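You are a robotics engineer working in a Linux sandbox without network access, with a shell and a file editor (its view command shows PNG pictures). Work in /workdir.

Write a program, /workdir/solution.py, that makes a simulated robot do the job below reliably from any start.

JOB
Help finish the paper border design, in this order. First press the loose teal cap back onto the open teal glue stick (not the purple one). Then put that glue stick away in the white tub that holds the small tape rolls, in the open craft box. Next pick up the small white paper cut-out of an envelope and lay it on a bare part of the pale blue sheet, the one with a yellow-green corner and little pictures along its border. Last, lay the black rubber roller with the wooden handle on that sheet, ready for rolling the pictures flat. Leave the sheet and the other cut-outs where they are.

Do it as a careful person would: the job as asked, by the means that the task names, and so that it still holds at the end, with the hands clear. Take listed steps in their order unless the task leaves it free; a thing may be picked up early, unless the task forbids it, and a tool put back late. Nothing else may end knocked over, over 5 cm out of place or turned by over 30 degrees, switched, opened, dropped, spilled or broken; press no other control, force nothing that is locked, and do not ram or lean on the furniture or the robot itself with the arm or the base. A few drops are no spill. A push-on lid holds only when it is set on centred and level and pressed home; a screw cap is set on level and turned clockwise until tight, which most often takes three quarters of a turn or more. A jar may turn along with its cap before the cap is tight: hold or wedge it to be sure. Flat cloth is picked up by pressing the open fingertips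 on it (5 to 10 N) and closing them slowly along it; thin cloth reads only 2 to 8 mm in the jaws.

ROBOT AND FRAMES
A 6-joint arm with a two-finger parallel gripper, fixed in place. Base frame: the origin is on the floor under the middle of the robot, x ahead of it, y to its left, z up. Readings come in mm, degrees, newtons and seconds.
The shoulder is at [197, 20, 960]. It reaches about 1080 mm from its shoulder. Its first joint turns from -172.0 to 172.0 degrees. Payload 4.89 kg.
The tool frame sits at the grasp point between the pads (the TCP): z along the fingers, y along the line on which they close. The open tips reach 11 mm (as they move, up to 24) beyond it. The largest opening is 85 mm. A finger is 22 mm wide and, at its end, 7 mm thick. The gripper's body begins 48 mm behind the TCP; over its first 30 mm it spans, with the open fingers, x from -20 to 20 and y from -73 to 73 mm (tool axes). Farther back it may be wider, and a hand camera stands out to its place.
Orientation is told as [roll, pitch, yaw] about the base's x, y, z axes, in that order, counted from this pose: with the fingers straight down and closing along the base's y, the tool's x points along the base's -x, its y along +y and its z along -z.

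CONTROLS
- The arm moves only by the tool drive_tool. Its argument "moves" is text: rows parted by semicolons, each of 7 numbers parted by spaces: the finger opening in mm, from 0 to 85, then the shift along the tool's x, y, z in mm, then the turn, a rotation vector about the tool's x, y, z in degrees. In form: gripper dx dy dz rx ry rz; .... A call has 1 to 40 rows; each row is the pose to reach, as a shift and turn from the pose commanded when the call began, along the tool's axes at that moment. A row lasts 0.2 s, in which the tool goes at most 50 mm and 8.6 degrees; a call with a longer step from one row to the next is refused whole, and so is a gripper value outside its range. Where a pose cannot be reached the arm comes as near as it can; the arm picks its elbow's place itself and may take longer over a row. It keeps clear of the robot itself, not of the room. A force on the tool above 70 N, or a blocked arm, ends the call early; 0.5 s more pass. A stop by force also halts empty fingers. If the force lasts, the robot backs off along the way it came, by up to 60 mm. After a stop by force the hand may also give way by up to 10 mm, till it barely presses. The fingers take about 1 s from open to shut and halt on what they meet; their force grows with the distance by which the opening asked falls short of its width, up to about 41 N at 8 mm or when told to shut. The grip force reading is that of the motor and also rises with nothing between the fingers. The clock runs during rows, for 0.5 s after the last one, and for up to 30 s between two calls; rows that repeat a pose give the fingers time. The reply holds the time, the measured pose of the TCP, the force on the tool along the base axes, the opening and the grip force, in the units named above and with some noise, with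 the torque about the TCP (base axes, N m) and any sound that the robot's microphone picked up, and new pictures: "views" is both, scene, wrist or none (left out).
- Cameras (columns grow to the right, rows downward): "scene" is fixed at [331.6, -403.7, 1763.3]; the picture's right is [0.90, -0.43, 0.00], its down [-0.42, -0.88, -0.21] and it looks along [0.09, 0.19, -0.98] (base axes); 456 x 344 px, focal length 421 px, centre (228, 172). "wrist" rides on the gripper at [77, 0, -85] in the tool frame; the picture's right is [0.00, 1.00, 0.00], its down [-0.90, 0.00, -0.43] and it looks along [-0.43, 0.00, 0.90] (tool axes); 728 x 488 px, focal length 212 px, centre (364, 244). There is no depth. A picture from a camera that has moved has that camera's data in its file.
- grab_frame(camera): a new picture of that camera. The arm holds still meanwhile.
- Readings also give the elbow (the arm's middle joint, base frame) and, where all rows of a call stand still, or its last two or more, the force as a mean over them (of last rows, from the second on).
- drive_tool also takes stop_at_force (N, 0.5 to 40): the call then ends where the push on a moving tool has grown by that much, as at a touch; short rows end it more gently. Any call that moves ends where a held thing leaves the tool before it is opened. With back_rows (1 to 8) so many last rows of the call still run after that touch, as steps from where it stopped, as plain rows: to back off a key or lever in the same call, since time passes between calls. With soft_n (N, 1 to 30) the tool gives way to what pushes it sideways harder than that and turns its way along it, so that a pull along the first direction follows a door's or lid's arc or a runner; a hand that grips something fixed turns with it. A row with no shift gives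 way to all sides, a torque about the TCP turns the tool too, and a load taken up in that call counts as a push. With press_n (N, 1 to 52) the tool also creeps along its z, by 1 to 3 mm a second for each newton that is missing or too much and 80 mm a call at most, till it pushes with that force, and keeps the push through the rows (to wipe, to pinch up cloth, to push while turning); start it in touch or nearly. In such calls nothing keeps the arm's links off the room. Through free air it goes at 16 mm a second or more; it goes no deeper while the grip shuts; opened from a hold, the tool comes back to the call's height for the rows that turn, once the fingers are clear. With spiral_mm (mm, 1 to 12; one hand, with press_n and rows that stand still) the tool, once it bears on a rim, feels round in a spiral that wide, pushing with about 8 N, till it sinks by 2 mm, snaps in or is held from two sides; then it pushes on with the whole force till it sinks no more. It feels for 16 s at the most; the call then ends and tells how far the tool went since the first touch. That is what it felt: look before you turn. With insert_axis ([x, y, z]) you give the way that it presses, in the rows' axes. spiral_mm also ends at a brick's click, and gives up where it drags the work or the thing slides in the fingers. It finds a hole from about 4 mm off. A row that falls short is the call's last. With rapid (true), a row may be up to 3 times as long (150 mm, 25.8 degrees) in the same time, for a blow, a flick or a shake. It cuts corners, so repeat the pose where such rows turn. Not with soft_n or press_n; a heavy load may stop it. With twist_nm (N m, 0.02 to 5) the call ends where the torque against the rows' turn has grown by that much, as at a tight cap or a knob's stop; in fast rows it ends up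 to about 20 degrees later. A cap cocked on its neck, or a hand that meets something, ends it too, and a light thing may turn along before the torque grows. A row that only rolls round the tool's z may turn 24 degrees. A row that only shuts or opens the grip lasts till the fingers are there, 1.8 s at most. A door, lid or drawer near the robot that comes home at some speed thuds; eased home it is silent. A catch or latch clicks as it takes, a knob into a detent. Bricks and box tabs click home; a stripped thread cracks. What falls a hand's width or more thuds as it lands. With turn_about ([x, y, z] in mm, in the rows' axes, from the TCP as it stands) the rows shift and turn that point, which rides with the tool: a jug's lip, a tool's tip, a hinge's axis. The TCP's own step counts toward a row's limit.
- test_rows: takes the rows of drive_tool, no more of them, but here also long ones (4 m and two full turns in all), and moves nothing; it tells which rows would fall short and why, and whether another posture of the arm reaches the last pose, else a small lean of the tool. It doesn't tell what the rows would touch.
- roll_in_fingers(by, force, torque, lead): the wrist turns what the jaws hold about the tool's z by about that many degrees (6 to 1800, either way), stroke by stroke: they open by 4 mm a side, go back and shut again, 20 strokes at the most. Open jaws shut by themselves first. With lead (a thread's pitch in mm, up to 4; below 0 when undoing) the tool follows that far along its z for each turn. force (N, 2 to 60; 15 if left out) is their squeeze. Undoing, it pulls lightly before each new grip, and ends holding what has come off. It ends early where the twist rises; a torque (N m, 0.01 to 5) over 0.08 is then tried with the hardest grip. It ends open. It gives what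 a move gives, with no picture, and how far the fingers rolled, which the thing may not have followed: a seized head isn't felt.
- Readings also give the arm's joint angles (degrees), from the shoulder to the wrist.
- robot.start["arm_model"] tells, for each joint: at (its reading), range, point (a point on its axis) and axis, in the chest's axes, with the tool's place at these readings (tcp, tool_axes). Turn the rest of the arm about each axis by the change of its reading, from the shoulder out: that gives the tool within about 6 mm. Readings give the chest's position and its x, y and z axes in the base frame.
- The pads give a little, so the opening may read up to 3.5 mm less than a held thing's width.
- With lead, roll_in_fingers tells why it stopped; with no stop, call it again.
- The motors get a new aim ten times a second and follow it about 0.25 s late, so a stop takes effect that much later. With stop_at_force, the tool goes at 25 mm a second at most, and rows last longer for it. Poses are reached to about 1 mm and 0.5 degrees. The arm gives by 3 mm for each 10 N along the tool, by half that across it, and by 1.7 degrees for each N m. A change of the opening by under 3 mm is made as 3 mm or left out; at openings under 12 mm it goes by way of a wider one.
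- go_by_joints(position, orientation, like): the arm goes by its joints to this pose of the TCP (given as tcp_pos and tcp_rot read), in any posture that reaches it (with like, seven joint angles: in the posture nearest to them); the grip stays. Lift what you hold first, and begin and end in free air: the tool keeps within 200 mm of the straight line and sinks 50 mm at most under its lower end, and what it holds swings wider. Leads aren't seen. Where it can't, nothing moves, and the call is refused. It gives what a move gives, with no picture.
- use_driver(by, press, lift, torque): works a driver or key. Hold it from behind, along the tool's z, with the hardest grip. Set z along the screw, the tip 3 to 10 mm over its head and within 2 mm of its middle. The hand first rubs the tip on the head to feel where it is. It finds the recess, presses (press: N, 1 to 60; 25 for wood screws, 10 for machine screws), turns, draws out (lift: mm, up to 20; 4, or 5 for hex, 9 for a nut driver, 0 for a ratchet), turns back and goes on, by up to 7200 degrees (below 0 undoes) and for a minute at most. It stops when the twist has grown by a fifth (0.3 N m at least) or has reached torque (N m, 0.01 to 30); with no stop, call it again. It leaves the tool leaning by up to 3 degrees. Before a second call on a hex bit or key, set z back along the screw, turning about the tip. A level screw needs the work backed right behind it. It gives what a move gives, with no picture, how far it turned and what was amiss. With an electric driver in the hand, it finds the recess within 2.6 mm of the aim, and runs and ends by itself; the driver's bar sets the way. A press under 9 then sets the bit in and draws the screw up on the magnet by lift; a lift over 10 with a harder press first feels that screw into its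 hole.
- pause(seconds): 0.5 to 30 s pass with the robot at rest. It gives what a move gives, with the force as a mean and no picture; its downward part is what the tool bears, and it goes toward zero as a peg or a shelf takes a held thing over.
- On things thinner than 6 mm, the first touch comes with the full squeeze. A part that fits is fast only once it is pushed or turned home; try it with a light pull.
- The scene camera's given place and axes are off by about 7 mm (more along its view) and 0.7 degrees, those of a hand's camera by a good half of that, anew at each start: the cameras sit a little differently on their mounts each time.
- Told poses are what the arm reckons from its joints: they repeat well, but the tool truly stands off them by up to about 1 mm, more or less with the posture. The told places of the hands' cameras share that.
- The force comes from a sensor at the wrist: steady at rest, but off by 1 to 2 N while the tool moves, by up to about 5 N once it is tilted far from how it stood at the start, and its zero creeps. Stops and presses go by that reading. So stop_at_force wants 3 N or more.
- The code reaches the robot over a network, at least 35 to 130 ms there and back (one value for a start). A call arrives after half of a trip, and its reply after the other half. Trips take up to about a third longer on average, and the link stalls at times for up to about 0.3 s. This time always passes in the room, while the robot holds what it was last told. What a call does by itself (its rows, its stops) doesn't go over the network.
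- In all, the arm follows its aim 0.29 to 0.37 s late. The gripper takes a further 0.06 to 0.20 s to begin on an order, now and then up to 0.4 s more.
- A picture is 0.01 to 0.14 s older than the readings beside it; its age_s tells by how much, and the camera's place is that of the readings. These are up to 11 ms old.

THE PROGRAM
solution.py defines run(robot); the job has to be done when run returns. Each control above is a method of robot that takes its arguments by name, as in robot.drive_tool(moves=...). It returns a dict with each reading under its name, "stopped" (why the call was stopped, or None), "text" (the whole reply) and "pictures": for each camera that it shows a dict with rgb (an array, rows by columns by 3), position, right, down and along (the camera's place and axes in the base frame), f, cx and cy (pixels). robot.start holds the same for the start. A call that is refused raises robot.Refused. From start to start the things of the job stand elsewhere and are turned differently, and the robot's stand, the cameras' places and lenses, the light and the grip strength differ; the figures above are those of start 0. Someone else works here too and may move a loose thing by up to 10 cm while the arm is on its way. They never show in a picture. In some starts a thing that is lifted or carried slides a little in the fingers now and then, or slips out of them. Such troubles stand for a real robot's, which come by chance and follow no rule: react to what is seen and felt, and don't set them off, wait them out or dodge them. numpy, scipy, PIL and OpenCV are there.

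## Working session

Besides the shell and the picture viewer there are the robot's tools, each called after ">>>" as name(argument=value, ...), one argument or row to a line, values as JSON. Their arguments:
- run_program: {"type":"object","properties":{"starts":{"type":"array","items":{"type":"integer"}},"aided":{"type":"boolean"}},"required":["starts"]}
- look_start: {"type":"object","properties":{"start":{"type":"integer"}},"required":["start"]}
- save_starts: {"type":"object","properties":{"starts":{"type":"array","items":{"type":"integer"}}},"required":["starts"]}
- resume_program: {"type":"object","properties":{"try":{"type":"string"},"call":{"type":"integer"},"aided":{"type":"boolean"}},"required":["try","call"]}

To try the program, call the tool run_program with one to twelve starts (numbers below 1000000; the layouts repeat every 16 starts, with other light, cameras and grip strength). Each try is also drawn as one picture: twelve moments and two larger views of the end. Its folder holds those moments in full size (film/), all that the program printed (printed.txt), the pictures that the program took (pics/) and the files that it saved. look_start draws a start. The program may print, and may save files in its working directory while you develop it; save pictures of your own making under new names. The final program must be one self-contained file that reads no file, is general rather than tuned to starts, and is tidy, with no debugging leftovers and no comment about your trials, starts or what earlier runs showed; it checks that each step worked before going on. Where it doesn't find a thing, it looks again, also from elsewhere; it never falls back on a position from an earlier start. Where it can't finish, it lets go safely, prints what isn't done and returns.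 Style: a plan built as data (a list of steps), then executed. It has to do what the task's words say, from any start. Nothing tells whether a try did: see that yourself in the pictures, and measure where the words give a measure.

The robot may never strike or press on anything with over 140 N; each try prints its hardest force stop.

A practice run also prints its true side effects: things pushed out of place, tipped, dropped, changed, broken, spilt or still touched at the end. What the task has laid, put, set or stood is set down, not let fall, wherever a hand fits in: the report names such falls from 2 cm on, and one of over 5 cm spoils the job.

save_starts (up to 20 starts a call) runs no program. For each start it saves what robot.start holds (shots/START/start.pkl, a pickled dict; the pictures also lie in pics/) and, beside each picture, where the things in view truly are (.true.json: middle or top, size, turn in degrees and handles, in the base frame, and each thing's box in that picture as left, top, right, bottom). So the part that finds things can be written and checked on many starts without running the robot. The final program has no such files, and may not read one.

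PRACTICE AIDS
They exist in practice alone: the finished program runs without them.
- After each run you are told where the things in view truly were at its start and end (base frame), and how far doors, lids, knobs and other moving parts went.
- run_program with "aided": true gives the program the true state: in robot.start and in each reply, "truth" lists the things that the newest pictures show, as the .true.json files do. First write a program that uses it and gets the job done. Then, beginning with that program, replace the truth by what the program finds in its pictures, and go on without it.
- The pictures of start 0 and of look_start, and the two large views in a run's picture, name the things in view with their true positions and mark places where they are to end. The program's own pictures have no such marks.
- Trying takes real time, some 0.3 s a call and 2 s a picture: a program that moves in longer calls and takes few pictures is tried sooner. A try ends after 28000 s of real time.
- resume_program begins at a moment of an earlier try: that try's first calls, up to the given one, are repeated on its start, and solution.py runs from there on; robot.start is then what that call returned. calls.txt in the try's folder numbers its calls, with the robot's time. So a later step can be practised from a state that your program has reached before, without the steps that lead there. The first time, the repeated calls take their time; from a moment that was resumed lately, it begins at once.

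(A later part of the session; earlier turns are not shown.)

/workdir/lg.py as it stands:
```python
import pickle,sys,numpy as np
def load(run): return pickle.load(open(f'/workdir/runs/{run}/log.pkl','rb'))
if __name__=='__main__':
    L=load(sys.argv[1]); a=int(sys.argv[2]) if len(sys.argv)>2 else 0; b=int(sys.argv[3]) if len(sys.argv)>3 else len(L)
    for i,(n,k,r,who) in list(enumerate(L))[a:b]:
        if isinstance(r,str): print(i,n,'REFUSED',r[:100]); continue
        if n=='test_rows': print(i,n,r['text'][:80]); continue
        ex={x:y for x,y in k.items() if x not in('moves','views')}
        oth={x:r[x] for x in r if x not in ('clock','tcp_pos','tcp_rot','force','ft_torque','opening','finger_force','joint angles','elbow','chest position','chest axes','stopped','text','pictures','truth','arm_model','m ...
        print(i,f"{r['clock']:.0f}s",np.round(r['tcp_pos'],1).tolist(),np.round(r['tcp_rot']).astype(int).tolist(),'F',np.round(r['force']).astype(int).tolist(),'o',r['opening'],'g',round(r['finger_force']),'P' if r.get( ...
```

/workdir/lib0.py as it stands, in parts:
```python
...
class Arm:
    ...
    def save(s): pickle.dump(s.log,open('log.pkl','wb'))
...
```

>>> run_program(
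  starts=[1,2,3,0],
)

```text
start 1: the program ran to its end; ended at 270 s after 86 calls; force stops 0; side effects: none; picture: runs/025_start1/film.png
truly, at the start (base frame, mm): glue stick middle [435.0, -405.0, 796.0], turned -90.0 degrees; tape tub middle [433.0, -147.0, 777.0], turned -86.0 degrees; envelope cut-out middle [665.0, -354.0, 750.0], its own corners [[652.0, -327.0, 750.0], [645.0, -378.0, 751.0], [678.0, -383.0, 751.0], [685.0, -331.0, 750.0]], 100% lying open; border sheet middle [513.0, 56.0, 750.0], its own corners [[396.0, 188.0, 750.0], [414.0, -91.0, 750.0], [630.0, -76.0, 750.0], [612.0, 202.0, 750.0]], 100% lying open; rubber roller middle [423.0, -564.0, 762.0], turned 111.0 degrees; glue stick cap middle [412.0, -455.0, 832.0], turned -90.0 degrees; glue stick paste middle [435.0, -405.0, 797.0], slid to -0.0 (shut 0.0, open 48.0); glue stick middle [412.0, -455.0, 796.0], turned -90.0 degrees; box lid middle [498.0, -278.0, 769.0], turned to 188.0 degrees (shut 0.0, open 188.0); roller drum middle [399.0, -502.0, 766.0], turned to 2.9 degrees (shut 0.0, open 360.0); paper tape roll middle [425.0, -157.0, 765.0], turned -90.0 degrees; eraser middle [512.0, -165.0, 763.0], turned -82.0 degrees; cap cut-out middle [541.0, -456.0, 750.0], its own corners [[532.0, -439.0, 750.0], [534.0, -479.0, 751.0], [554.0, -452.0, 750.0], [548.0, -441.0, 750.0]], 100% lying open; button tub middle [501.0, -143.0, 777.0], turned -86.0 degrees; compartment box middle [488.0, -143.0, 770.0], turned -86.0 degrees; paper tape roll middle [441.0, -109.0, 765.0], turned -90.0 degrees
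truly, at the end (base frame, mm): glue stick middle [432.0, -145.0, 785.0], turned 4.0 degrees; tape tub middle [434.0, -147.0, 777.0], turned -86.0 degrees; envelope cut-out middle [547.0, 102.0, 751.0], its own corners [[554.0, 131.0, 750.0], [517.0, 95.0, 752.0], [541.0, 70.0, 752.0], [578.0, 108.0, 750.0]], 100% lying open; border sheet middle [513.0, 56.0, 750.0], its own corners [[396.0, 188.0, 750.0], [414.0, -91.0, 750.0], [630.0, -76.0, 750.0], [612.0, 202.0, 750.0]], 100% lying open; rubber roller middle [479.0, 78.0, 763.0], turned -80.0 degrees; laptop cut-out middle [423.0, 178.0, 751.0], its own corners [[399.0, 188.0, 750.0], [399.0, 163.0, 751.0], [455.0, 178.0, 750.0], [451.0, 192.0, 750.0]], 100% lying open; tulip vase cut-out middle [411.0, 126.0, 751.0], its own corners [[402.0, 148.0, 751.0], [404.0, 107.0, 750.0], [421.0, 110.0, 752.0], [416.0, 148.0, 750.0]], 100% lying open; desk cut-out middle [505.0, 190.0, 751.0], its own corners [[469.0, 193.0, 750.0], [476.0, 184.0, 751.0], [530.0, 187.0, 751.0], [539.0, 197.0, 750.0]], 100% lying open; jacket cut-out middle [415.0, 76.0, 751.0], its own corners [[405.0, 93.0, 751.0], [409.0, 59.0, 750.0], [427.0, 70.0, 750.0], [430.0, 89.0, 752.0]], 100% lying open; roller drum middle [491.0, 12.0, 766.0], turned to 3.8 degrees (shut 0.0, open 360.0); book cut-out middle [414.0, 36.0, 751.0], its own corners [[406.0, 43.0, 751.0], [413.0, 25.0, 750.0], [423.0, 33.0, 750.0], [417.0, 49.0, 751.0]], 100% lying open; backpack cut-out middle [578.0, 187.0, 751.0], its own corners [[547.0, 198.0, 750.0], [566.0, 171.0, 751.0], [601.0, 175.0, 751.0], [606.0, 202.0, 751.0]], 100% lying open; paint marker cap middle [664.0, -15.0, 864.0], turned -56.0 degrees; coffee cup cut-out middle [422.0, -7.0, 751.0], its own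 corners [[411.0, 0.0, 751.0], [416.0, -14.0, 751.0], [429.0, -15.0, 751.0], [431.0, -1.0, 751.0]], 100% lying open; whiteboard marker cap middle [680.0, -9.0, 871.0], turned -152.0 degrees; permanent marker cap middle [680.0, -26.0, 877.0], turned -90.0 degrees
truly, parts that move: glue stick paste slides from 0 (shut) to 48 (open) mm: -0 at the start, -0 to -0 on the way, 0 at the end; box lid turns from 0 (shut) to 188 (open) degrees: 188 at the start, 188 to 188 on the way, 188 at the end; roller drum turns from 0 (shut) to 360 (open) degrees: 2.9 at the start, 2.9 to 3.9 on the way, 3.8 at the end; glue stick wheel turns from 0 (shut) to 2880 (open) degrees: -0 at the start, -0 to -0 on the way, -0 at the end; glue stick wheel turns from 0 (shut) to 2880 (open) degrees: -0 at the start, -0 to -0 on the way, -0 at the end; glue stick wheel turns from 0 (shut) to 2880 (open) degrees: -0 at the start, -0 to -0 on the way, -0 at the end; box latch turns from 0 (shut) to 128 (open) degrees: 128 at the start, 128 to 128 on the way, 128 at the end; binder clip jaw turns from 0 (shut) to 35 (open) degrees: -0 at the start, -0 to -0 on the way, -0 at the end
Done: look over the table.
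Done: press the cap onto the teal glue stick.
   across glue stick [0.76, 0.85]
Done: put the glue stick in the tape tub.
Done: lay the envelope on the sheet.
Done: lay the roller on the sheet.

start 2: the program ran to its end; ended at 277 s after 88 calls; force stops 0; side effects: none; picture: runs/025_start2/film.png
truly, at the start (base frame, mm): glue stick middle [535.0, -455.0, 796.0], turned -90.0 degrees; tape tub middle [533.0, -197.0, 777.0], turned -86.0 degrees; envelope cut-out middle [765.0, -404.0, 750.0], its own corners [[752.0, -377.0, 750.0], [745.0, -428.0, 751.0], [778.0, -433.0, 751.0], [785.0, -381.0, 750.0]], 100% lying open; border sheet middle [613.0, 6.0, 750.0], its own corners [[496.0, 138.0, 750.0], [514.0, -141.0, 750.0], [730.0, -126.0, 750.0], [712.0, 152.0, 750.0]], 100% lying open; rubber roller middle [660.0, -792.0, 762.0], turned 130.0 degrees; paper tape roll middle [525.0, -207.0, 765.0], turned -90.0 degrees; paper tape roll middle [541.0, -159.0, 765.0], turned -90.0 degrees; button tub middle [601.0, -193.0, 777.0], turned -86.0 degrees; compartment box middle [588.0, -193.0, 770.0], turned -86.0 degrees; eraser middle [612.0, -215.0, 763.0], turned -82.0 degrees; box latch middle [583.0, -114.0, 779.0], turned to 128.0 degrees (shut 0.0, open 128.0); button middle [581.0, -143.0, 765.0], turned 160.0 degrees; button middle [589.0, -157.0, 762.0], turned -150.0 degrees; box lid middle [598.0, -328.0, 769.0], turned to 188.0 degrees (shut 0.0, open 188.0); button middle [596.0, -142.0, 762.0], turned -100.0 degrees; binder clip jaw middle [638.0, -173.0, 760.0], turned to -0.0 degrees (shut 0.0, open 35.0)
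truly, at the end (base frame, mm): glue stick middle [533.0, -196.0, 785.0], turned 2.0 degrees; tape tub middle [531.0, -196.0, 777.0], turned -86.0 degrees; envelope cut-out middle [642.0, 54.0, 751.0], its own corners [[662.0, 31.0, 750.0], [655.0, 82.0, 752.0], [622.0, 79.0, 752.0], [628.0, 26.0, 750.0]], 100% lying open; border sheet middle [613.0, 6.0, 750.0], its own corners [[496.0, 138.0, 750.0], [514.0, -141.0, 750.0], [730.0, -126.0, 750.0], [712.0, 152.0, 750.0]], 100% lying open; rubber roller middle [580.0, 26.0, 763.0], turned -80.0 degrees; tulip vase cut-out middle [511.0, 76.0, 751.0], its own corners [[502.0, 98.0, 751.0], [504.0, 57.0, 750.0], [521.0, 60.0, 752.0], [516.0, 98.0, 750.0]], 100% lying open; laptop cut-out middle [523.0, 128.0, 751.0], its own corners [[499.0, 138.0, 750.0], [499.0, 113.0, 751.0], [555.0, 128.0, 750.0], [551.0, 142.0, 750.0]], 100% lying open; desk cut-out middle [605.0, 140.0, 751.0], its own corners [[569.0, 142.0, 750.0], [576.0, 134.0, 751.0], [630.0, 137.0, 751.0], [639.0, 147.0, 750.0]], 100% lying open; jacket cut-out middle [515.0, 25.0, 751.0], its own corners [[505.0, 43.0, 751.0], [509.0, 9.0, 750.0], [527.0, 20.0, 750.0], [530.0, 39.0, 752.0]], 100% lying open; roller drum middle [591.0, -40.0, 766.0], turned to 7.5 degrees (shut 0.0, open 360.0); book cut-out middle [514.0, -14.0, 751.0], its own corners [[506.0, -7.0, 751.0], [513.0, -25.0, 750.0], [523.0, -17.0, 750.0], [517.0, -1.0, 751.0]], 100% lying open; backpack cut-out middle [678.0, 137.0, 751.0], its own corners [[647.0, 148.0, 750.0], [666.0, 121.0, 751.0], [701.0, 125.0, 751.0], [706.0, 152.0, 751.0]], 100% lying open; paint marker cap middle [764.0, -65.0, 864.0], turned -56.0 degrees; coffee cup cut-out middle [522.0, -57.0, 751.0], its own corners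 [[511.0, -50.0, 751.0], [516.0, -64.0, 751.0], [529.0, -65.0, 751.0], [531.0, -51.0, 751.0]], 100% lying open; whiteboard marker cap middle [780.0, -59.0, 871.0], turned -152.0 degrees; box latch middle [580.0, -113.0, 779.0], turned to 128.0 degrees (shut 0.0, open 128.0)
truly, parts that move: box latch turns from 0 (shut) to 128 (open) degrees: 128 at the start, 128 to 128 on the way, 128 at the end; box lid turns from 0 (shut) to 188 (open) degrees: 188 at the start, 188 to 188 on the way, 188 at the end; binder clip jaw turns from 0 (shut) to 35 (open) degrees: -0 at the start, -0 to -0 on the way, -0 at the end; glue stick paste slides from 0 (shut) to 48 (open) mm: -0 at the start, -0 to -0 on the way, 0 at the end; roller drum turns from 0 (shut) to 360 (open) degrees: 2.9 at the start, 2.9 to 7.5 on the way, 7.5 at the end; glue stick wheel turns from 0 (shut) to 2880 (open) degrees: -0 at the start, -0 to -0 on the way, -0 at the end; glue stick wheel turns from 0 (shut) to 2880 (open) degrees: -0 at the start, -0 to -0 on the way, 0 at the end; binder clip jaw turns from 0 (shut) to 35 (open) degrees: -0 at the start, -0 to -0 on the way, -0 at the end
Done: look over the table.
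Done: press the cap onto the teal glue stick.
   across glue stick [0.7, 0.83]
Done: put the glue stick in the tape tub.
Done: lay the envelope on the sheet.
Done: lay the roller on the sheet.

start 3: the program ran to its end; ended at 281 s after 87 calls; force stops 0; side effects: none; picture: runs/025_start3/film.png
truly, at the start (base frame, mm): glue stick middle [535.0, -355.0, 796.0], turned -90.0 degrees; tape tub middle [533.0, -97.0, 777.0], turned -86.0 degrees; envelope cut-out middle [765.0, -304.0, 750.0], its own corners [[752.0, -277.0, 750.0], [745.0, -328.0, 751.0], [778.0, -333.0, 751.0], [785.0, -281.0, 750.0]], 100% lying open; border sheet middle [613.0, 106.0, 750.0], its own corners [[496.0, 238.0, 750.0], [514.0, -41.0, 750.0], [730.0, -26.0, 750.0], [712.0, 252.0, 750.0]], 100% lying open; rubber roller middle [557.0, -576.0, 762.0], turned -141.0 degrees; glue stick cap middle [512.0, -405.0, 832.0], turned -90.0 degrees; glue stick middle [512.0, -405.0, 796.0], turned -90.0 degrees; glue stick paste middle [535.0, -355.0, 797.0], slid to -0.0 (shut 0.0, open 48.0); glue stick wheel middle [512.0, -405.0, 756.0], turned to -0.0 degrees (shut 0.0, open 2880.0); roller drum middle [505.0, -618.0, 766.0], turned to 2.9 degrees (shut 0.0, open 360.0); glue stick wheel middle [535.0, -355.0, 756.0], turned to -0.0 degrees (shut 0.0, open 2880.0); cap cut-out middle [641.0, -406.0, 750.0], its own corners [[632.0, -389.0, 750.0], [634.0, -429.0, 751.0], [654.0, -402.0, 750.0], [648.0, -391.0, 750.0]], 100% lying open
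truly, at the end (base frame, mm): glue stick middle [533.0, -95.0, 785.0], turned 3.0 degrees; tape tub middle [534.0, -97.0, 777.0], turned -86.0 degrees; envelope cut-out middle [640.0, 158.0, 751.0], its own corners [[663.0, 138.0, 750.0], [648.0, 188.0, 752.0], [616.0, 179.0, 752.0], [631.0, 128.0, 750.0]], 100% lying open; border sheet middle [613.0, 106.0, 750.0], its own corners [[496.0, 238.0, 750.0], [514.0, -41.0, 750.0], [730.0, -26.0, 750.0], [712.0, 252.0, 750.0]], 100% lying open; rubber roller middle [578.0, 128.0, 763.0], turned -80.0 degrees; laptop cut-out middle [523.0, 228.0, 751.0], its own corners [[499.0, 238.0, 750.0], [499.0, 213.0, 751.0], [555.0, 228.0, 750.0], [551.0, 242.0, 750.0]], 100% lying open; tulip vase cut-out middle [511.0, 176.0, 751.0], its own corners [[502.0, 198.0, 751.0], [504.0, 157.0, 750.0], [521.0, 160.0, 752.0], [516.0, 198.0, 750.0]], 100% lying open; desk cut-out middle [605.0, 240.0, 751.0], its own corners [[569.0, 243.0, 750.0], [576.0, 234.0, 751.0], [630.0, 237.0, 751.0], [639.0, 247.0, 750.0]], 100% lying open; jacket cut-out middle [515.0, 126.0, 751.0], its own corners [[505.0, 143.0, 751.0], [509.0, 109.0, 750.0], [527.0, 120.0, 750.0], [530.0, 139.0, 752.0]], 100% lying open; roller drum middle [589.0, 62.0, 766.0], turned to 3.1 degrees (shut 0.0, open 360.0); book cut-out middle [514.0, 86.0, 751.0], its own corners [[506.0, 93.0, 751.0], [513.0, 75.0, 750.0], [523.0, 83.0, 750.0], [517.0, 99.0, 751.0]], 100% lying open; backpack cut-out middle [678.0, 237.0, 751.0], its own corners [[647.0, 248.0, 750.0], [666.0, 221.0, 751.0], [701.0, 225.0, 751.0], [706.0, 252.0, 751.0]], 100% lying open; paint marker cap middle [764.0, 35.0, 864.0], turned -56.0 degrees; coffee cup cut-out middle [522.0, 43.0, 751.0], its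 own corners [[511.0, 50.0, 751.0], [516.0, 36.0, 751.0], [529.0, 35.0, 751.0], [531.0, 49.0, 751.0]], 100% lying open; whiteboard marker cap middle [780.0, 41.0, 871.0], turned -152.0 degrees; box latch middle [583.0, -13.0, 779.0], turned to 128.0 degrees (shut 0.0, open 128.0)
truly, parts that move: glue stick paste slides from 0 (shut) to 48 (open) mm: -0 at the start, -0 to -0 on the way, 0 at the end; glue stick wheel turns from 0 (shut) to 2880 (open) degrees: -0 at the start, -0 to -0 on the way, -0 at the end; roller drum turns from 0 (shut) to 360 (open) degrees: 2.9 at the start, 2.9 to 3.3 on the way, 3.1 at the end; glue stick wheel turns from 0 (shut) to 2880 (open) degrees: -0 at the start, -0 to 2.8 on the way, 2.8 at the end; box lid turns from 0 (shut) to 188 (open) degrees: 188 at the start, 188 to 188 on the way, 188 at the end; glue stick wheel turns from 0 (shut) to 2880 (open) degrees: -0 at the start, -0 to 2.8 on the way, 2.8 at the end; binder clip jaw turns from 0 (shut) to 35 (open) degrees: -0 at the start, -0 to -0 on the way, -0 at the end; binder clip jaw turns from 0 (shut) to 35 (open) degrees: -0 at the start, -0 to -0 on the way, -0 at the end
Done: look over the table.
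Done: press the cap onto the teal glue stick.
   across glue stick [0.78, 0.85]
Done: put the glue stick in the tape tub.
Done: lay the envelope on the sheet.
Done: lay the roller on the sheet.

start 0: the program ran to its end; ended at 300 s after 95 calls; force stops 0; side effects: none; picture: runs/025_start0/film.png
truly, at the start (base frame, mm): glue stick middle [485.0, -355.0, 796.0], turned -90.0 degrees; tape tub middle [483.0, -97.0, 777.0], turned -86.0 degrees; envelope cut-out middle [715.0, -304.0, 750.0], its own corners [[702.0, -277.0, 750.0], [695.0, -328.0, 751.0], [728.0, -333.0, 751.0], [735.0, -281.0, 750.0]], 100% lying open; border sheet middle [563.0, 106.0, 750.0], its own corners [[446.0, 238.0, 750.0], [464.0, -41.0, 750.0], [680.0, -26.0, 750.0], [662.0, 252.0, 750.0]], 100% lying open; rubber roller middle [485.0, -561.0, 762.0], turned -152.0 degrees; glue stick cap middle [462.0, -405.0, 832.0], turned -90.0 degrees; glue stick middle [462.0, -405.0, 796.0], turned -90.0 degrees; roller drum middle [426.0, -592.0, 766.0], turned to 2.9 degrees (shut 0.0, open 360.0); glue stick paste middle [485.0, -355.0, 797.0], slid to -0.0 (shut 0.0, open 48.0); glue stick wheel middle [485.0, -355.0, 756.0], turned to -0.0 degrees (shut 0.0, open 2880.0)
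truly, at the end (base frame, mm): glue stick middle [487.0, -95.0, 785.0], turned 3.0 degrees; tape tub middle [483.0, -97.0, 777.0], turned -86.0 degrees; envelope cut-out middle [596.0, 153.0, 751.0], its own corners [[608.0, 182.0, 750.0], [564.0, 152.0, 752.0], [583.0, 124.0, 752.0], [627.0, 154.0, 750.0]], 100% lying open; border sheet middle [563.0, 106.0, 750.0], its own corners [[446.0, 238.0, 750.0], [464.0, -40.0, 750.0], [680.0, -26.0, 750.0], [662.0, 252.0, 750.0]], 100% lying open; rubber roller middle [531.0, 127.0, 763.0], turned -81.0 degrees; laptop cut-out middle [473.0, 228.0, 751.0], its own corners [[449.0, 238.0, 750.0], [449.0, 213.0, 751.0], [505.0, 228.0, 750.0], [501.0, 242.0, 750.0]], 100% lying open; desk cut-out middle [555.0, 240.0, 751.0], its own corners [[519.0, 243.0, 750.0], [526.0, 234.0, 751.0], [581.0, 237.0, 751.0], [589.0, 247.0, 750.0]], 100% lying open; tulip vase cut-out middle [461.0, 176.0, 751.0], its own corners [[452.0, 198.0, 751.0], [454.0, 157.0, 750.0], [471.0, 160.0, 752.0], [466.0, 198.0, 750.0]], 100% lying open; jacket cut-out middle [466.0, 126.0, 751.0], its own corners [[455.0, 143.0, 751.0], [459.0, 109.0, 750.0], [477.0, 120.0, 750.0], [480.0, 139.0, 752.0]], 100% lying open; roller drum middle [542.0, 61.0, 766.0], turned to 67.1 degrees (shut 0.0, open 360.0); book cut-out middle [464.0, 86.0, 751.0], its own corners [[456.0, 93.0, 751.0], [463.0, 75.0, 750.0], [473.0, 83.0, 750.0], [467.0, 99.0, 751.0]], 100% lying open; backpack cut-out middle [628.0, 237.0, 751.0], its own corners [[597.0, 248.0, 750.0], [616.0, 221.0, 751.0], [651.0, 225.0, 751.0], [656.0, 252.0, 751.0]], 100% lying open; paint marker cap middle [714.0, 35.0, 864.0], turned -56.0 degrees; coffee cup cut-out middle [472.0, 44.0, 751.0],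 its own corners [[461.0, 50.0, 751.0], [466.0, 36.0, 751.0], [479.0, 35.0, 751.0], [481.0, 49.0, 751.0]], 100% lying open; whiteboard marker cap middle [730.0, 41.0, 871.0], turned -152.0 degrees; permanent marker cap middle [730.0, 24.0, 877.0], turned -90.0 degrees
truly, parts that move: roller drum turns from 0 (shut) to 360 (open) degrees: 2.9 at the start, 2.9 to 67.1 on the way, 67.1 at the end; glue stick paste slides from 0 (shut) to 48 (open) mm: -0 at the start, -0 to -0 on the way, 0 at the end; glue stick wheel turns from 0 (shut) to 2880 (open) degrees: -0 at the start, -0 to -0 on the way, -0 at the end; box lid turns from 0 (shut) to 188 (open) degrees: 188 at the start, 188 to 188 on the way, 188 at the end; box latch turns from 0 (shut) to 128 (open) degrees: 128 at the start, 128 to 128 on the way, 128 at the end; glue stick wheel turns from 0 (shut) to 2880 (open) degrees: -0 at the start, -0 to -0 on the way, -0 at the end; glue stick wheel turns from 0 (shut) to 2880 (open) degrees: -0 at the start, -0 to -0 on the way, 0 at the end; binder clip jaw turns from 0 (shut) to 35 (open) degrees: -0 at the start, -0 to -0 on the way, -0 at the end
Done: look over the table.
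Done: press the cap onto the teal glue stick.
   across glue stick [0.78, 0.88]
Done: put the glue stick in the tape tub.
Done: lay the envelope on the sheet.
Trouble: the roller has been moved.
Done: lay the roller on the sheet.
```

View /workdir/runs/025_start1/film.png

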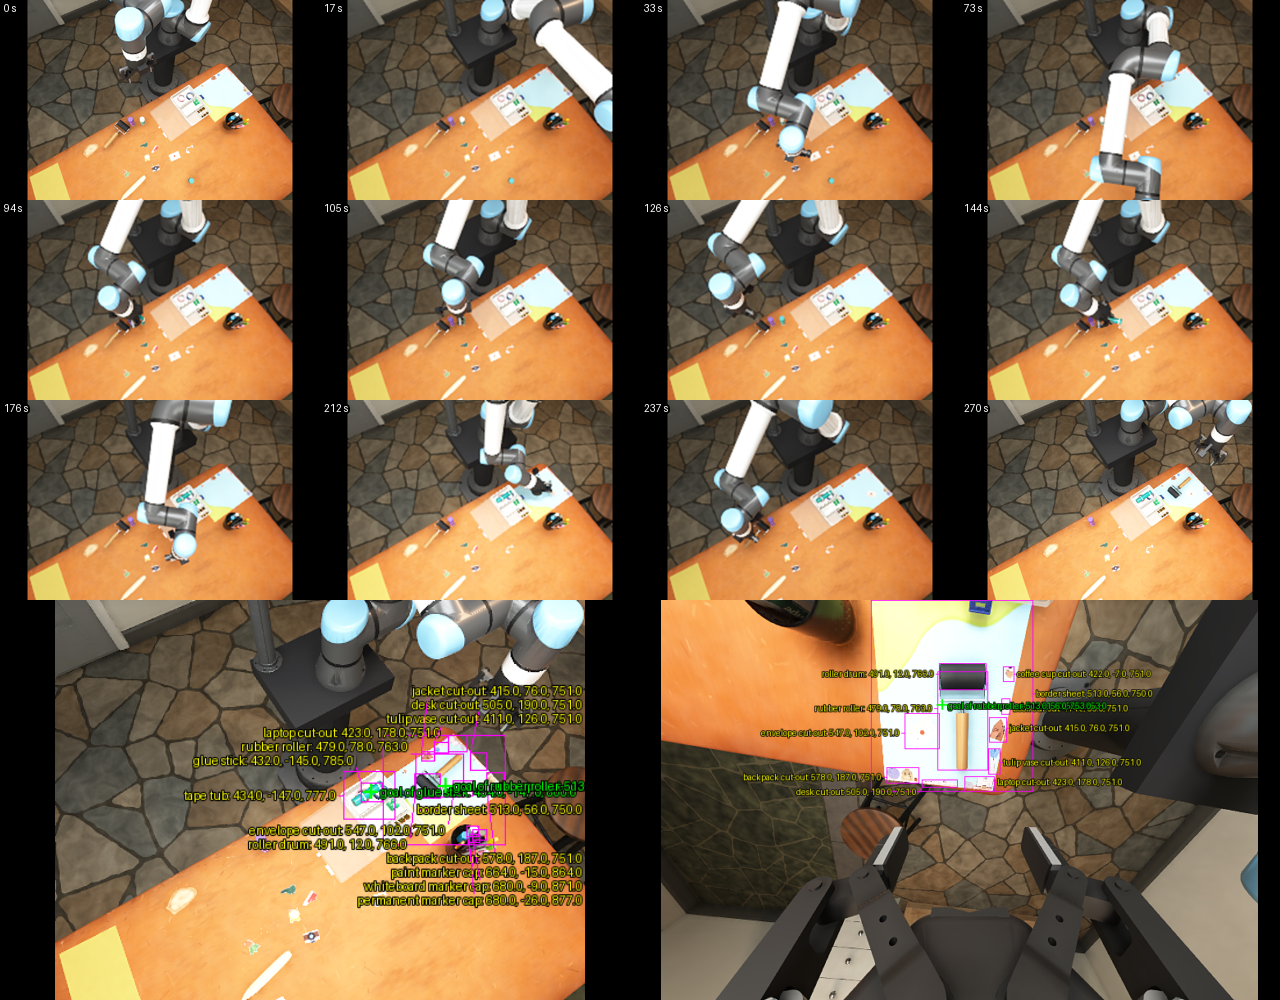

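```bash
cd /workdir && python3 lg.py 025_start1 28 52 | cut -c1-220; ls runs/025_start1/film runs/025_start1/pics
```

```text
28 101s [436.1, -406.0, 851.3] [0, 0, 64] F [0, 0, 0] o 44.0 g 0     jaws<let_go<set_cap_on
29 102s [435.8, -405.7, 896.1] [0, 0, 64] F [1, -1, -1] o 44.0 g 0     let_go<set_cap_on
30 105s [436.1, -405.6, 891.5] [0, 0, 64] F [0, 0, 0] o 0.0 g 22     press_cap
31 106s [436.1, -405.6, 891.5] [0, 0, 64] F [0, 0, 0] o 0.0 g 22     jaws<press_cap<_run_code
32 109s [436.0, -404.8, 869.8] [0, 0, 64] F [0, -1, 1] o 0.0 g 18  stopped in row 13: the force on the tool changed b {'stop_at_force': 3.0}  feel<excess<press_cap
33 112s [436.2, -404.7, 894.9] [0, 0, 64] F [0, -1, 0] o 0.0 g 22     lift<press_cap
34 113s [436.0, -404.4, 914.4] [0, 0, 64] F [0, 0, 0] o 0.0 g 22     lift<press_cap
35 118s [514.8, -129.9, 913.1] [0, 0, -16] F [0, -1, 1] o 84.8 g 0 P    look<close_look<locate<find_tub
36 123s [594.7, -407.8, 924.3] [0, 0, -62] F [1, -1, 0] o 84.8 g 0 P    look<look_about<close_look<locate<locate
37 126s [348.4, -539.0, 924.9] [0, 0, -62] F [1, 0, 0] o 84.8 g 0 P    look<look_about<close_look<locate<locate
38 131s [434.5, -418.9, 907.0] [0, 41, 14] F [1, 1, 1] o 40.0 g 0     take_across<take_aslant<take_stick
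39 134s [472.9, -362.5, 828.2] [0, 60, 49] F [-1, 1, 3] o 40.0 g 0 P    take_across<take_aslant<take_stick
40 138s [448.6, -392.4, 805.9] [0, 60, 49] F [-1, 2, 3] o 40.0 g 0   {'stop_at_force': 3.0}  feel<take_across<take_aslant<take_stick
41 140s [448.6, -392.3, 806.0] [0, 60, 49] F [-1, 2, 3] o 24.4 g 28 P    jaws<grip_rod<take_across<take_aslant<ta
42 144s [464.3, -373.1, 861.8] [0, -30, 49] F [2, -1, -1] o 24.4 g 28     take_aslant<take_stick
43 149s [433.9, -154.8, 842.7] [0, -30, 94] F [2, -1, -1] o 24.4 g 28     carry<put_in_tub
44 152s [433.9, -155.2, 801.7] [0, -30, 94] F [3, 0, 1] o 24.4 g 27  stopped in row 11: the force on the tool changed b {'stop_at_force': 3.0}  feel<lower<put_in_tub
45 154s [433.9, -155.1, 801.7] [0, -30, 94] F [3, 0, 0] o 36.0 g 0     jaws<let_go<put_in_tub
46 156s [435.0, -177.7, 841.2] [0, -30, 94] F [2, 0, -1] o 36.4 g 0     let_go<put_in_tub
47 158s [427.7, -69.8, 916.0] [0, 0, 94] F [1, -1, 0] o 85.2 g 0 P    look<check_stick
48 165s [716.5, -297.0, 898.6] [0, 0, 49] F [0, -2, 0] o 85.2 g 0 P    look<close_look<locate<find_envelope<sli
49 167s [560.7, -365.6, 924.1] [0, 0, 49] F [1, 0, 0] o 85.2 g 0 P    look<way_to_edge<slide_envelope
50 169s [561.2, -225.9, 923.4] [0, 0, 49] F [1, -1, 0] o 85.2 g 0 P    look<way_to_edge<slide_envelope
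51 172s [455.0, -295.8, 924.1] [0, 0, 49] F [1, 0, 0] o 85.2 g 0 P    look<way_to_edge<slide_envelope
runs/025_start1/film:
00_0s.png
01_17s.png
02_33s.png
03_73s.png
04_94s.png
05_105s.png
06_126s.png
07_144s.png
08_176s.png
09_212s.png
10_237s.png
11_270s.png

runs/025_start1/pics:
000_scene.json
000_scene.png
000_wrist.json
000_wrist.png
001_wrist.json
001_wrist.png
002_wrist.json
002_wrist.png
004_wrist.json
004_wrist.png
005_wrist.json
005_wrist.png
007_wrist.json
007_wrist.png
008_wrist.json
008_wrist.png
012_wrist.json
012_wrist.png
013_wrist.json
013_wrist.png
015_wrist.json
015_wrist.png
022_wrist.json
022_wrist.png
023_wrist.json
023_wrist.png
024_wrist.json
024_wrist.png
026_wrist.json
026_wrist.png
027_wrist.json
027_wrist.png
030_wrist.json
030_wrist.png
033_wrist.json
033_wrist.png
049_wrist.json
049_wrist.png
051_wrist.json
051_wrist.png
052_wrist.json
052_wrist.png
055_wrist.json
055_wrist.png
058_wrist.json
058_wrist.png
066_wrist.json
066_wrist.png
067_wrist.json
067_wrist.png
069_wrist.json
069_wrist.png
070_wrist.json
070_wrist.png
071_wrist.json
071_wrist.png
072_wrist.json
072_wrist.png
081_wrist.json
081_wrist.png
097_wrist.json
097_wrist.png
099_wrist.json
099_wrist.png
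100_wrist.json
100_wrist.png
101_wrist.json
101_wrist.png
112_wrist.json
112_wrist.png
```

```bash
cd /workdir && cat rp.py | head -60; python3 - <<'E'
from PIL import Image
ims=[Image.open(f'runs/025_start1/pics/{n}_wrist.png') for n in ('055','058','066','112')]
W=Image.new('RGB',(728*2,488*2))
for k,i in enumerate(ims): W.paste(i,((k%2)*728,(k//2)*488))
W.save('v/a.png')
E
```

```text
"""replay a recorded run through the current code; raises End at call `upto`"""
from dev import *
import lg
class End(BaseException): pass
class Fake:
    class Refused(Exception): pass
    def __init__(s,run,upto=None): s.L=lg.load(run); s.start=s.L[0][2]; s.i=0; s.upto=upto or len(s.L)-1
    def __getattr__(s,n):
        def f(**k):
            if s.i>=s.upto: raise End()
            s.i+=1; m,kk,r,_=s.L[s.i]
            if m!=n: print('DIVERGED',s.i,m,n); raise End()
            if isinstance(r,str): raise s.Refused(r)
            return r
        return f
def replay(run,upto=None):
    f=Fake(run,upto); jobs=[]; J=S.Job.__init__
    def init(self,r): J(self,r); jobs.append(self)
    S.Job.__init__=init
    try: S.run(f)
    except End: pass
    finally: S.Job.__init__=J
    return jobs[0],f.L
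def view(job,L,i): return S.View(L[i][2],job.arm.mount)
def pics(L,who): return [i for i,(n,k,r,w) in enumerate(L) if who in w and isinstance(r,dict) and r.get('pictures',{}).get('wrist')]
def crop(v,p,h=60,sc=3,layer=None,bodies=()):
    c=v.project(p).astype(int); im=v.rgb if layer is None else np.clip(np.dstack([layer]*3)*255,0,255).astype(np.uint8)
    im=np.pad(im,((400,400),(400,400),(0,0))); c=np.clip(c,-300,[1000,800])
    im=cv2.resize(im[c[1]-h+400:c[1]+h+400,c[0]-h+400:c[0]+h+400],None,fx=sc,fy=sc,interpolation=cv2.INTER_CUBIC)
    for b in bodies:
        for q in S.outline(v,b)[0]: cv2.circle(im,tuple(((q-c+h+.5)*sc).astype(int)),1,(255,0,0),-1)
    return im
```

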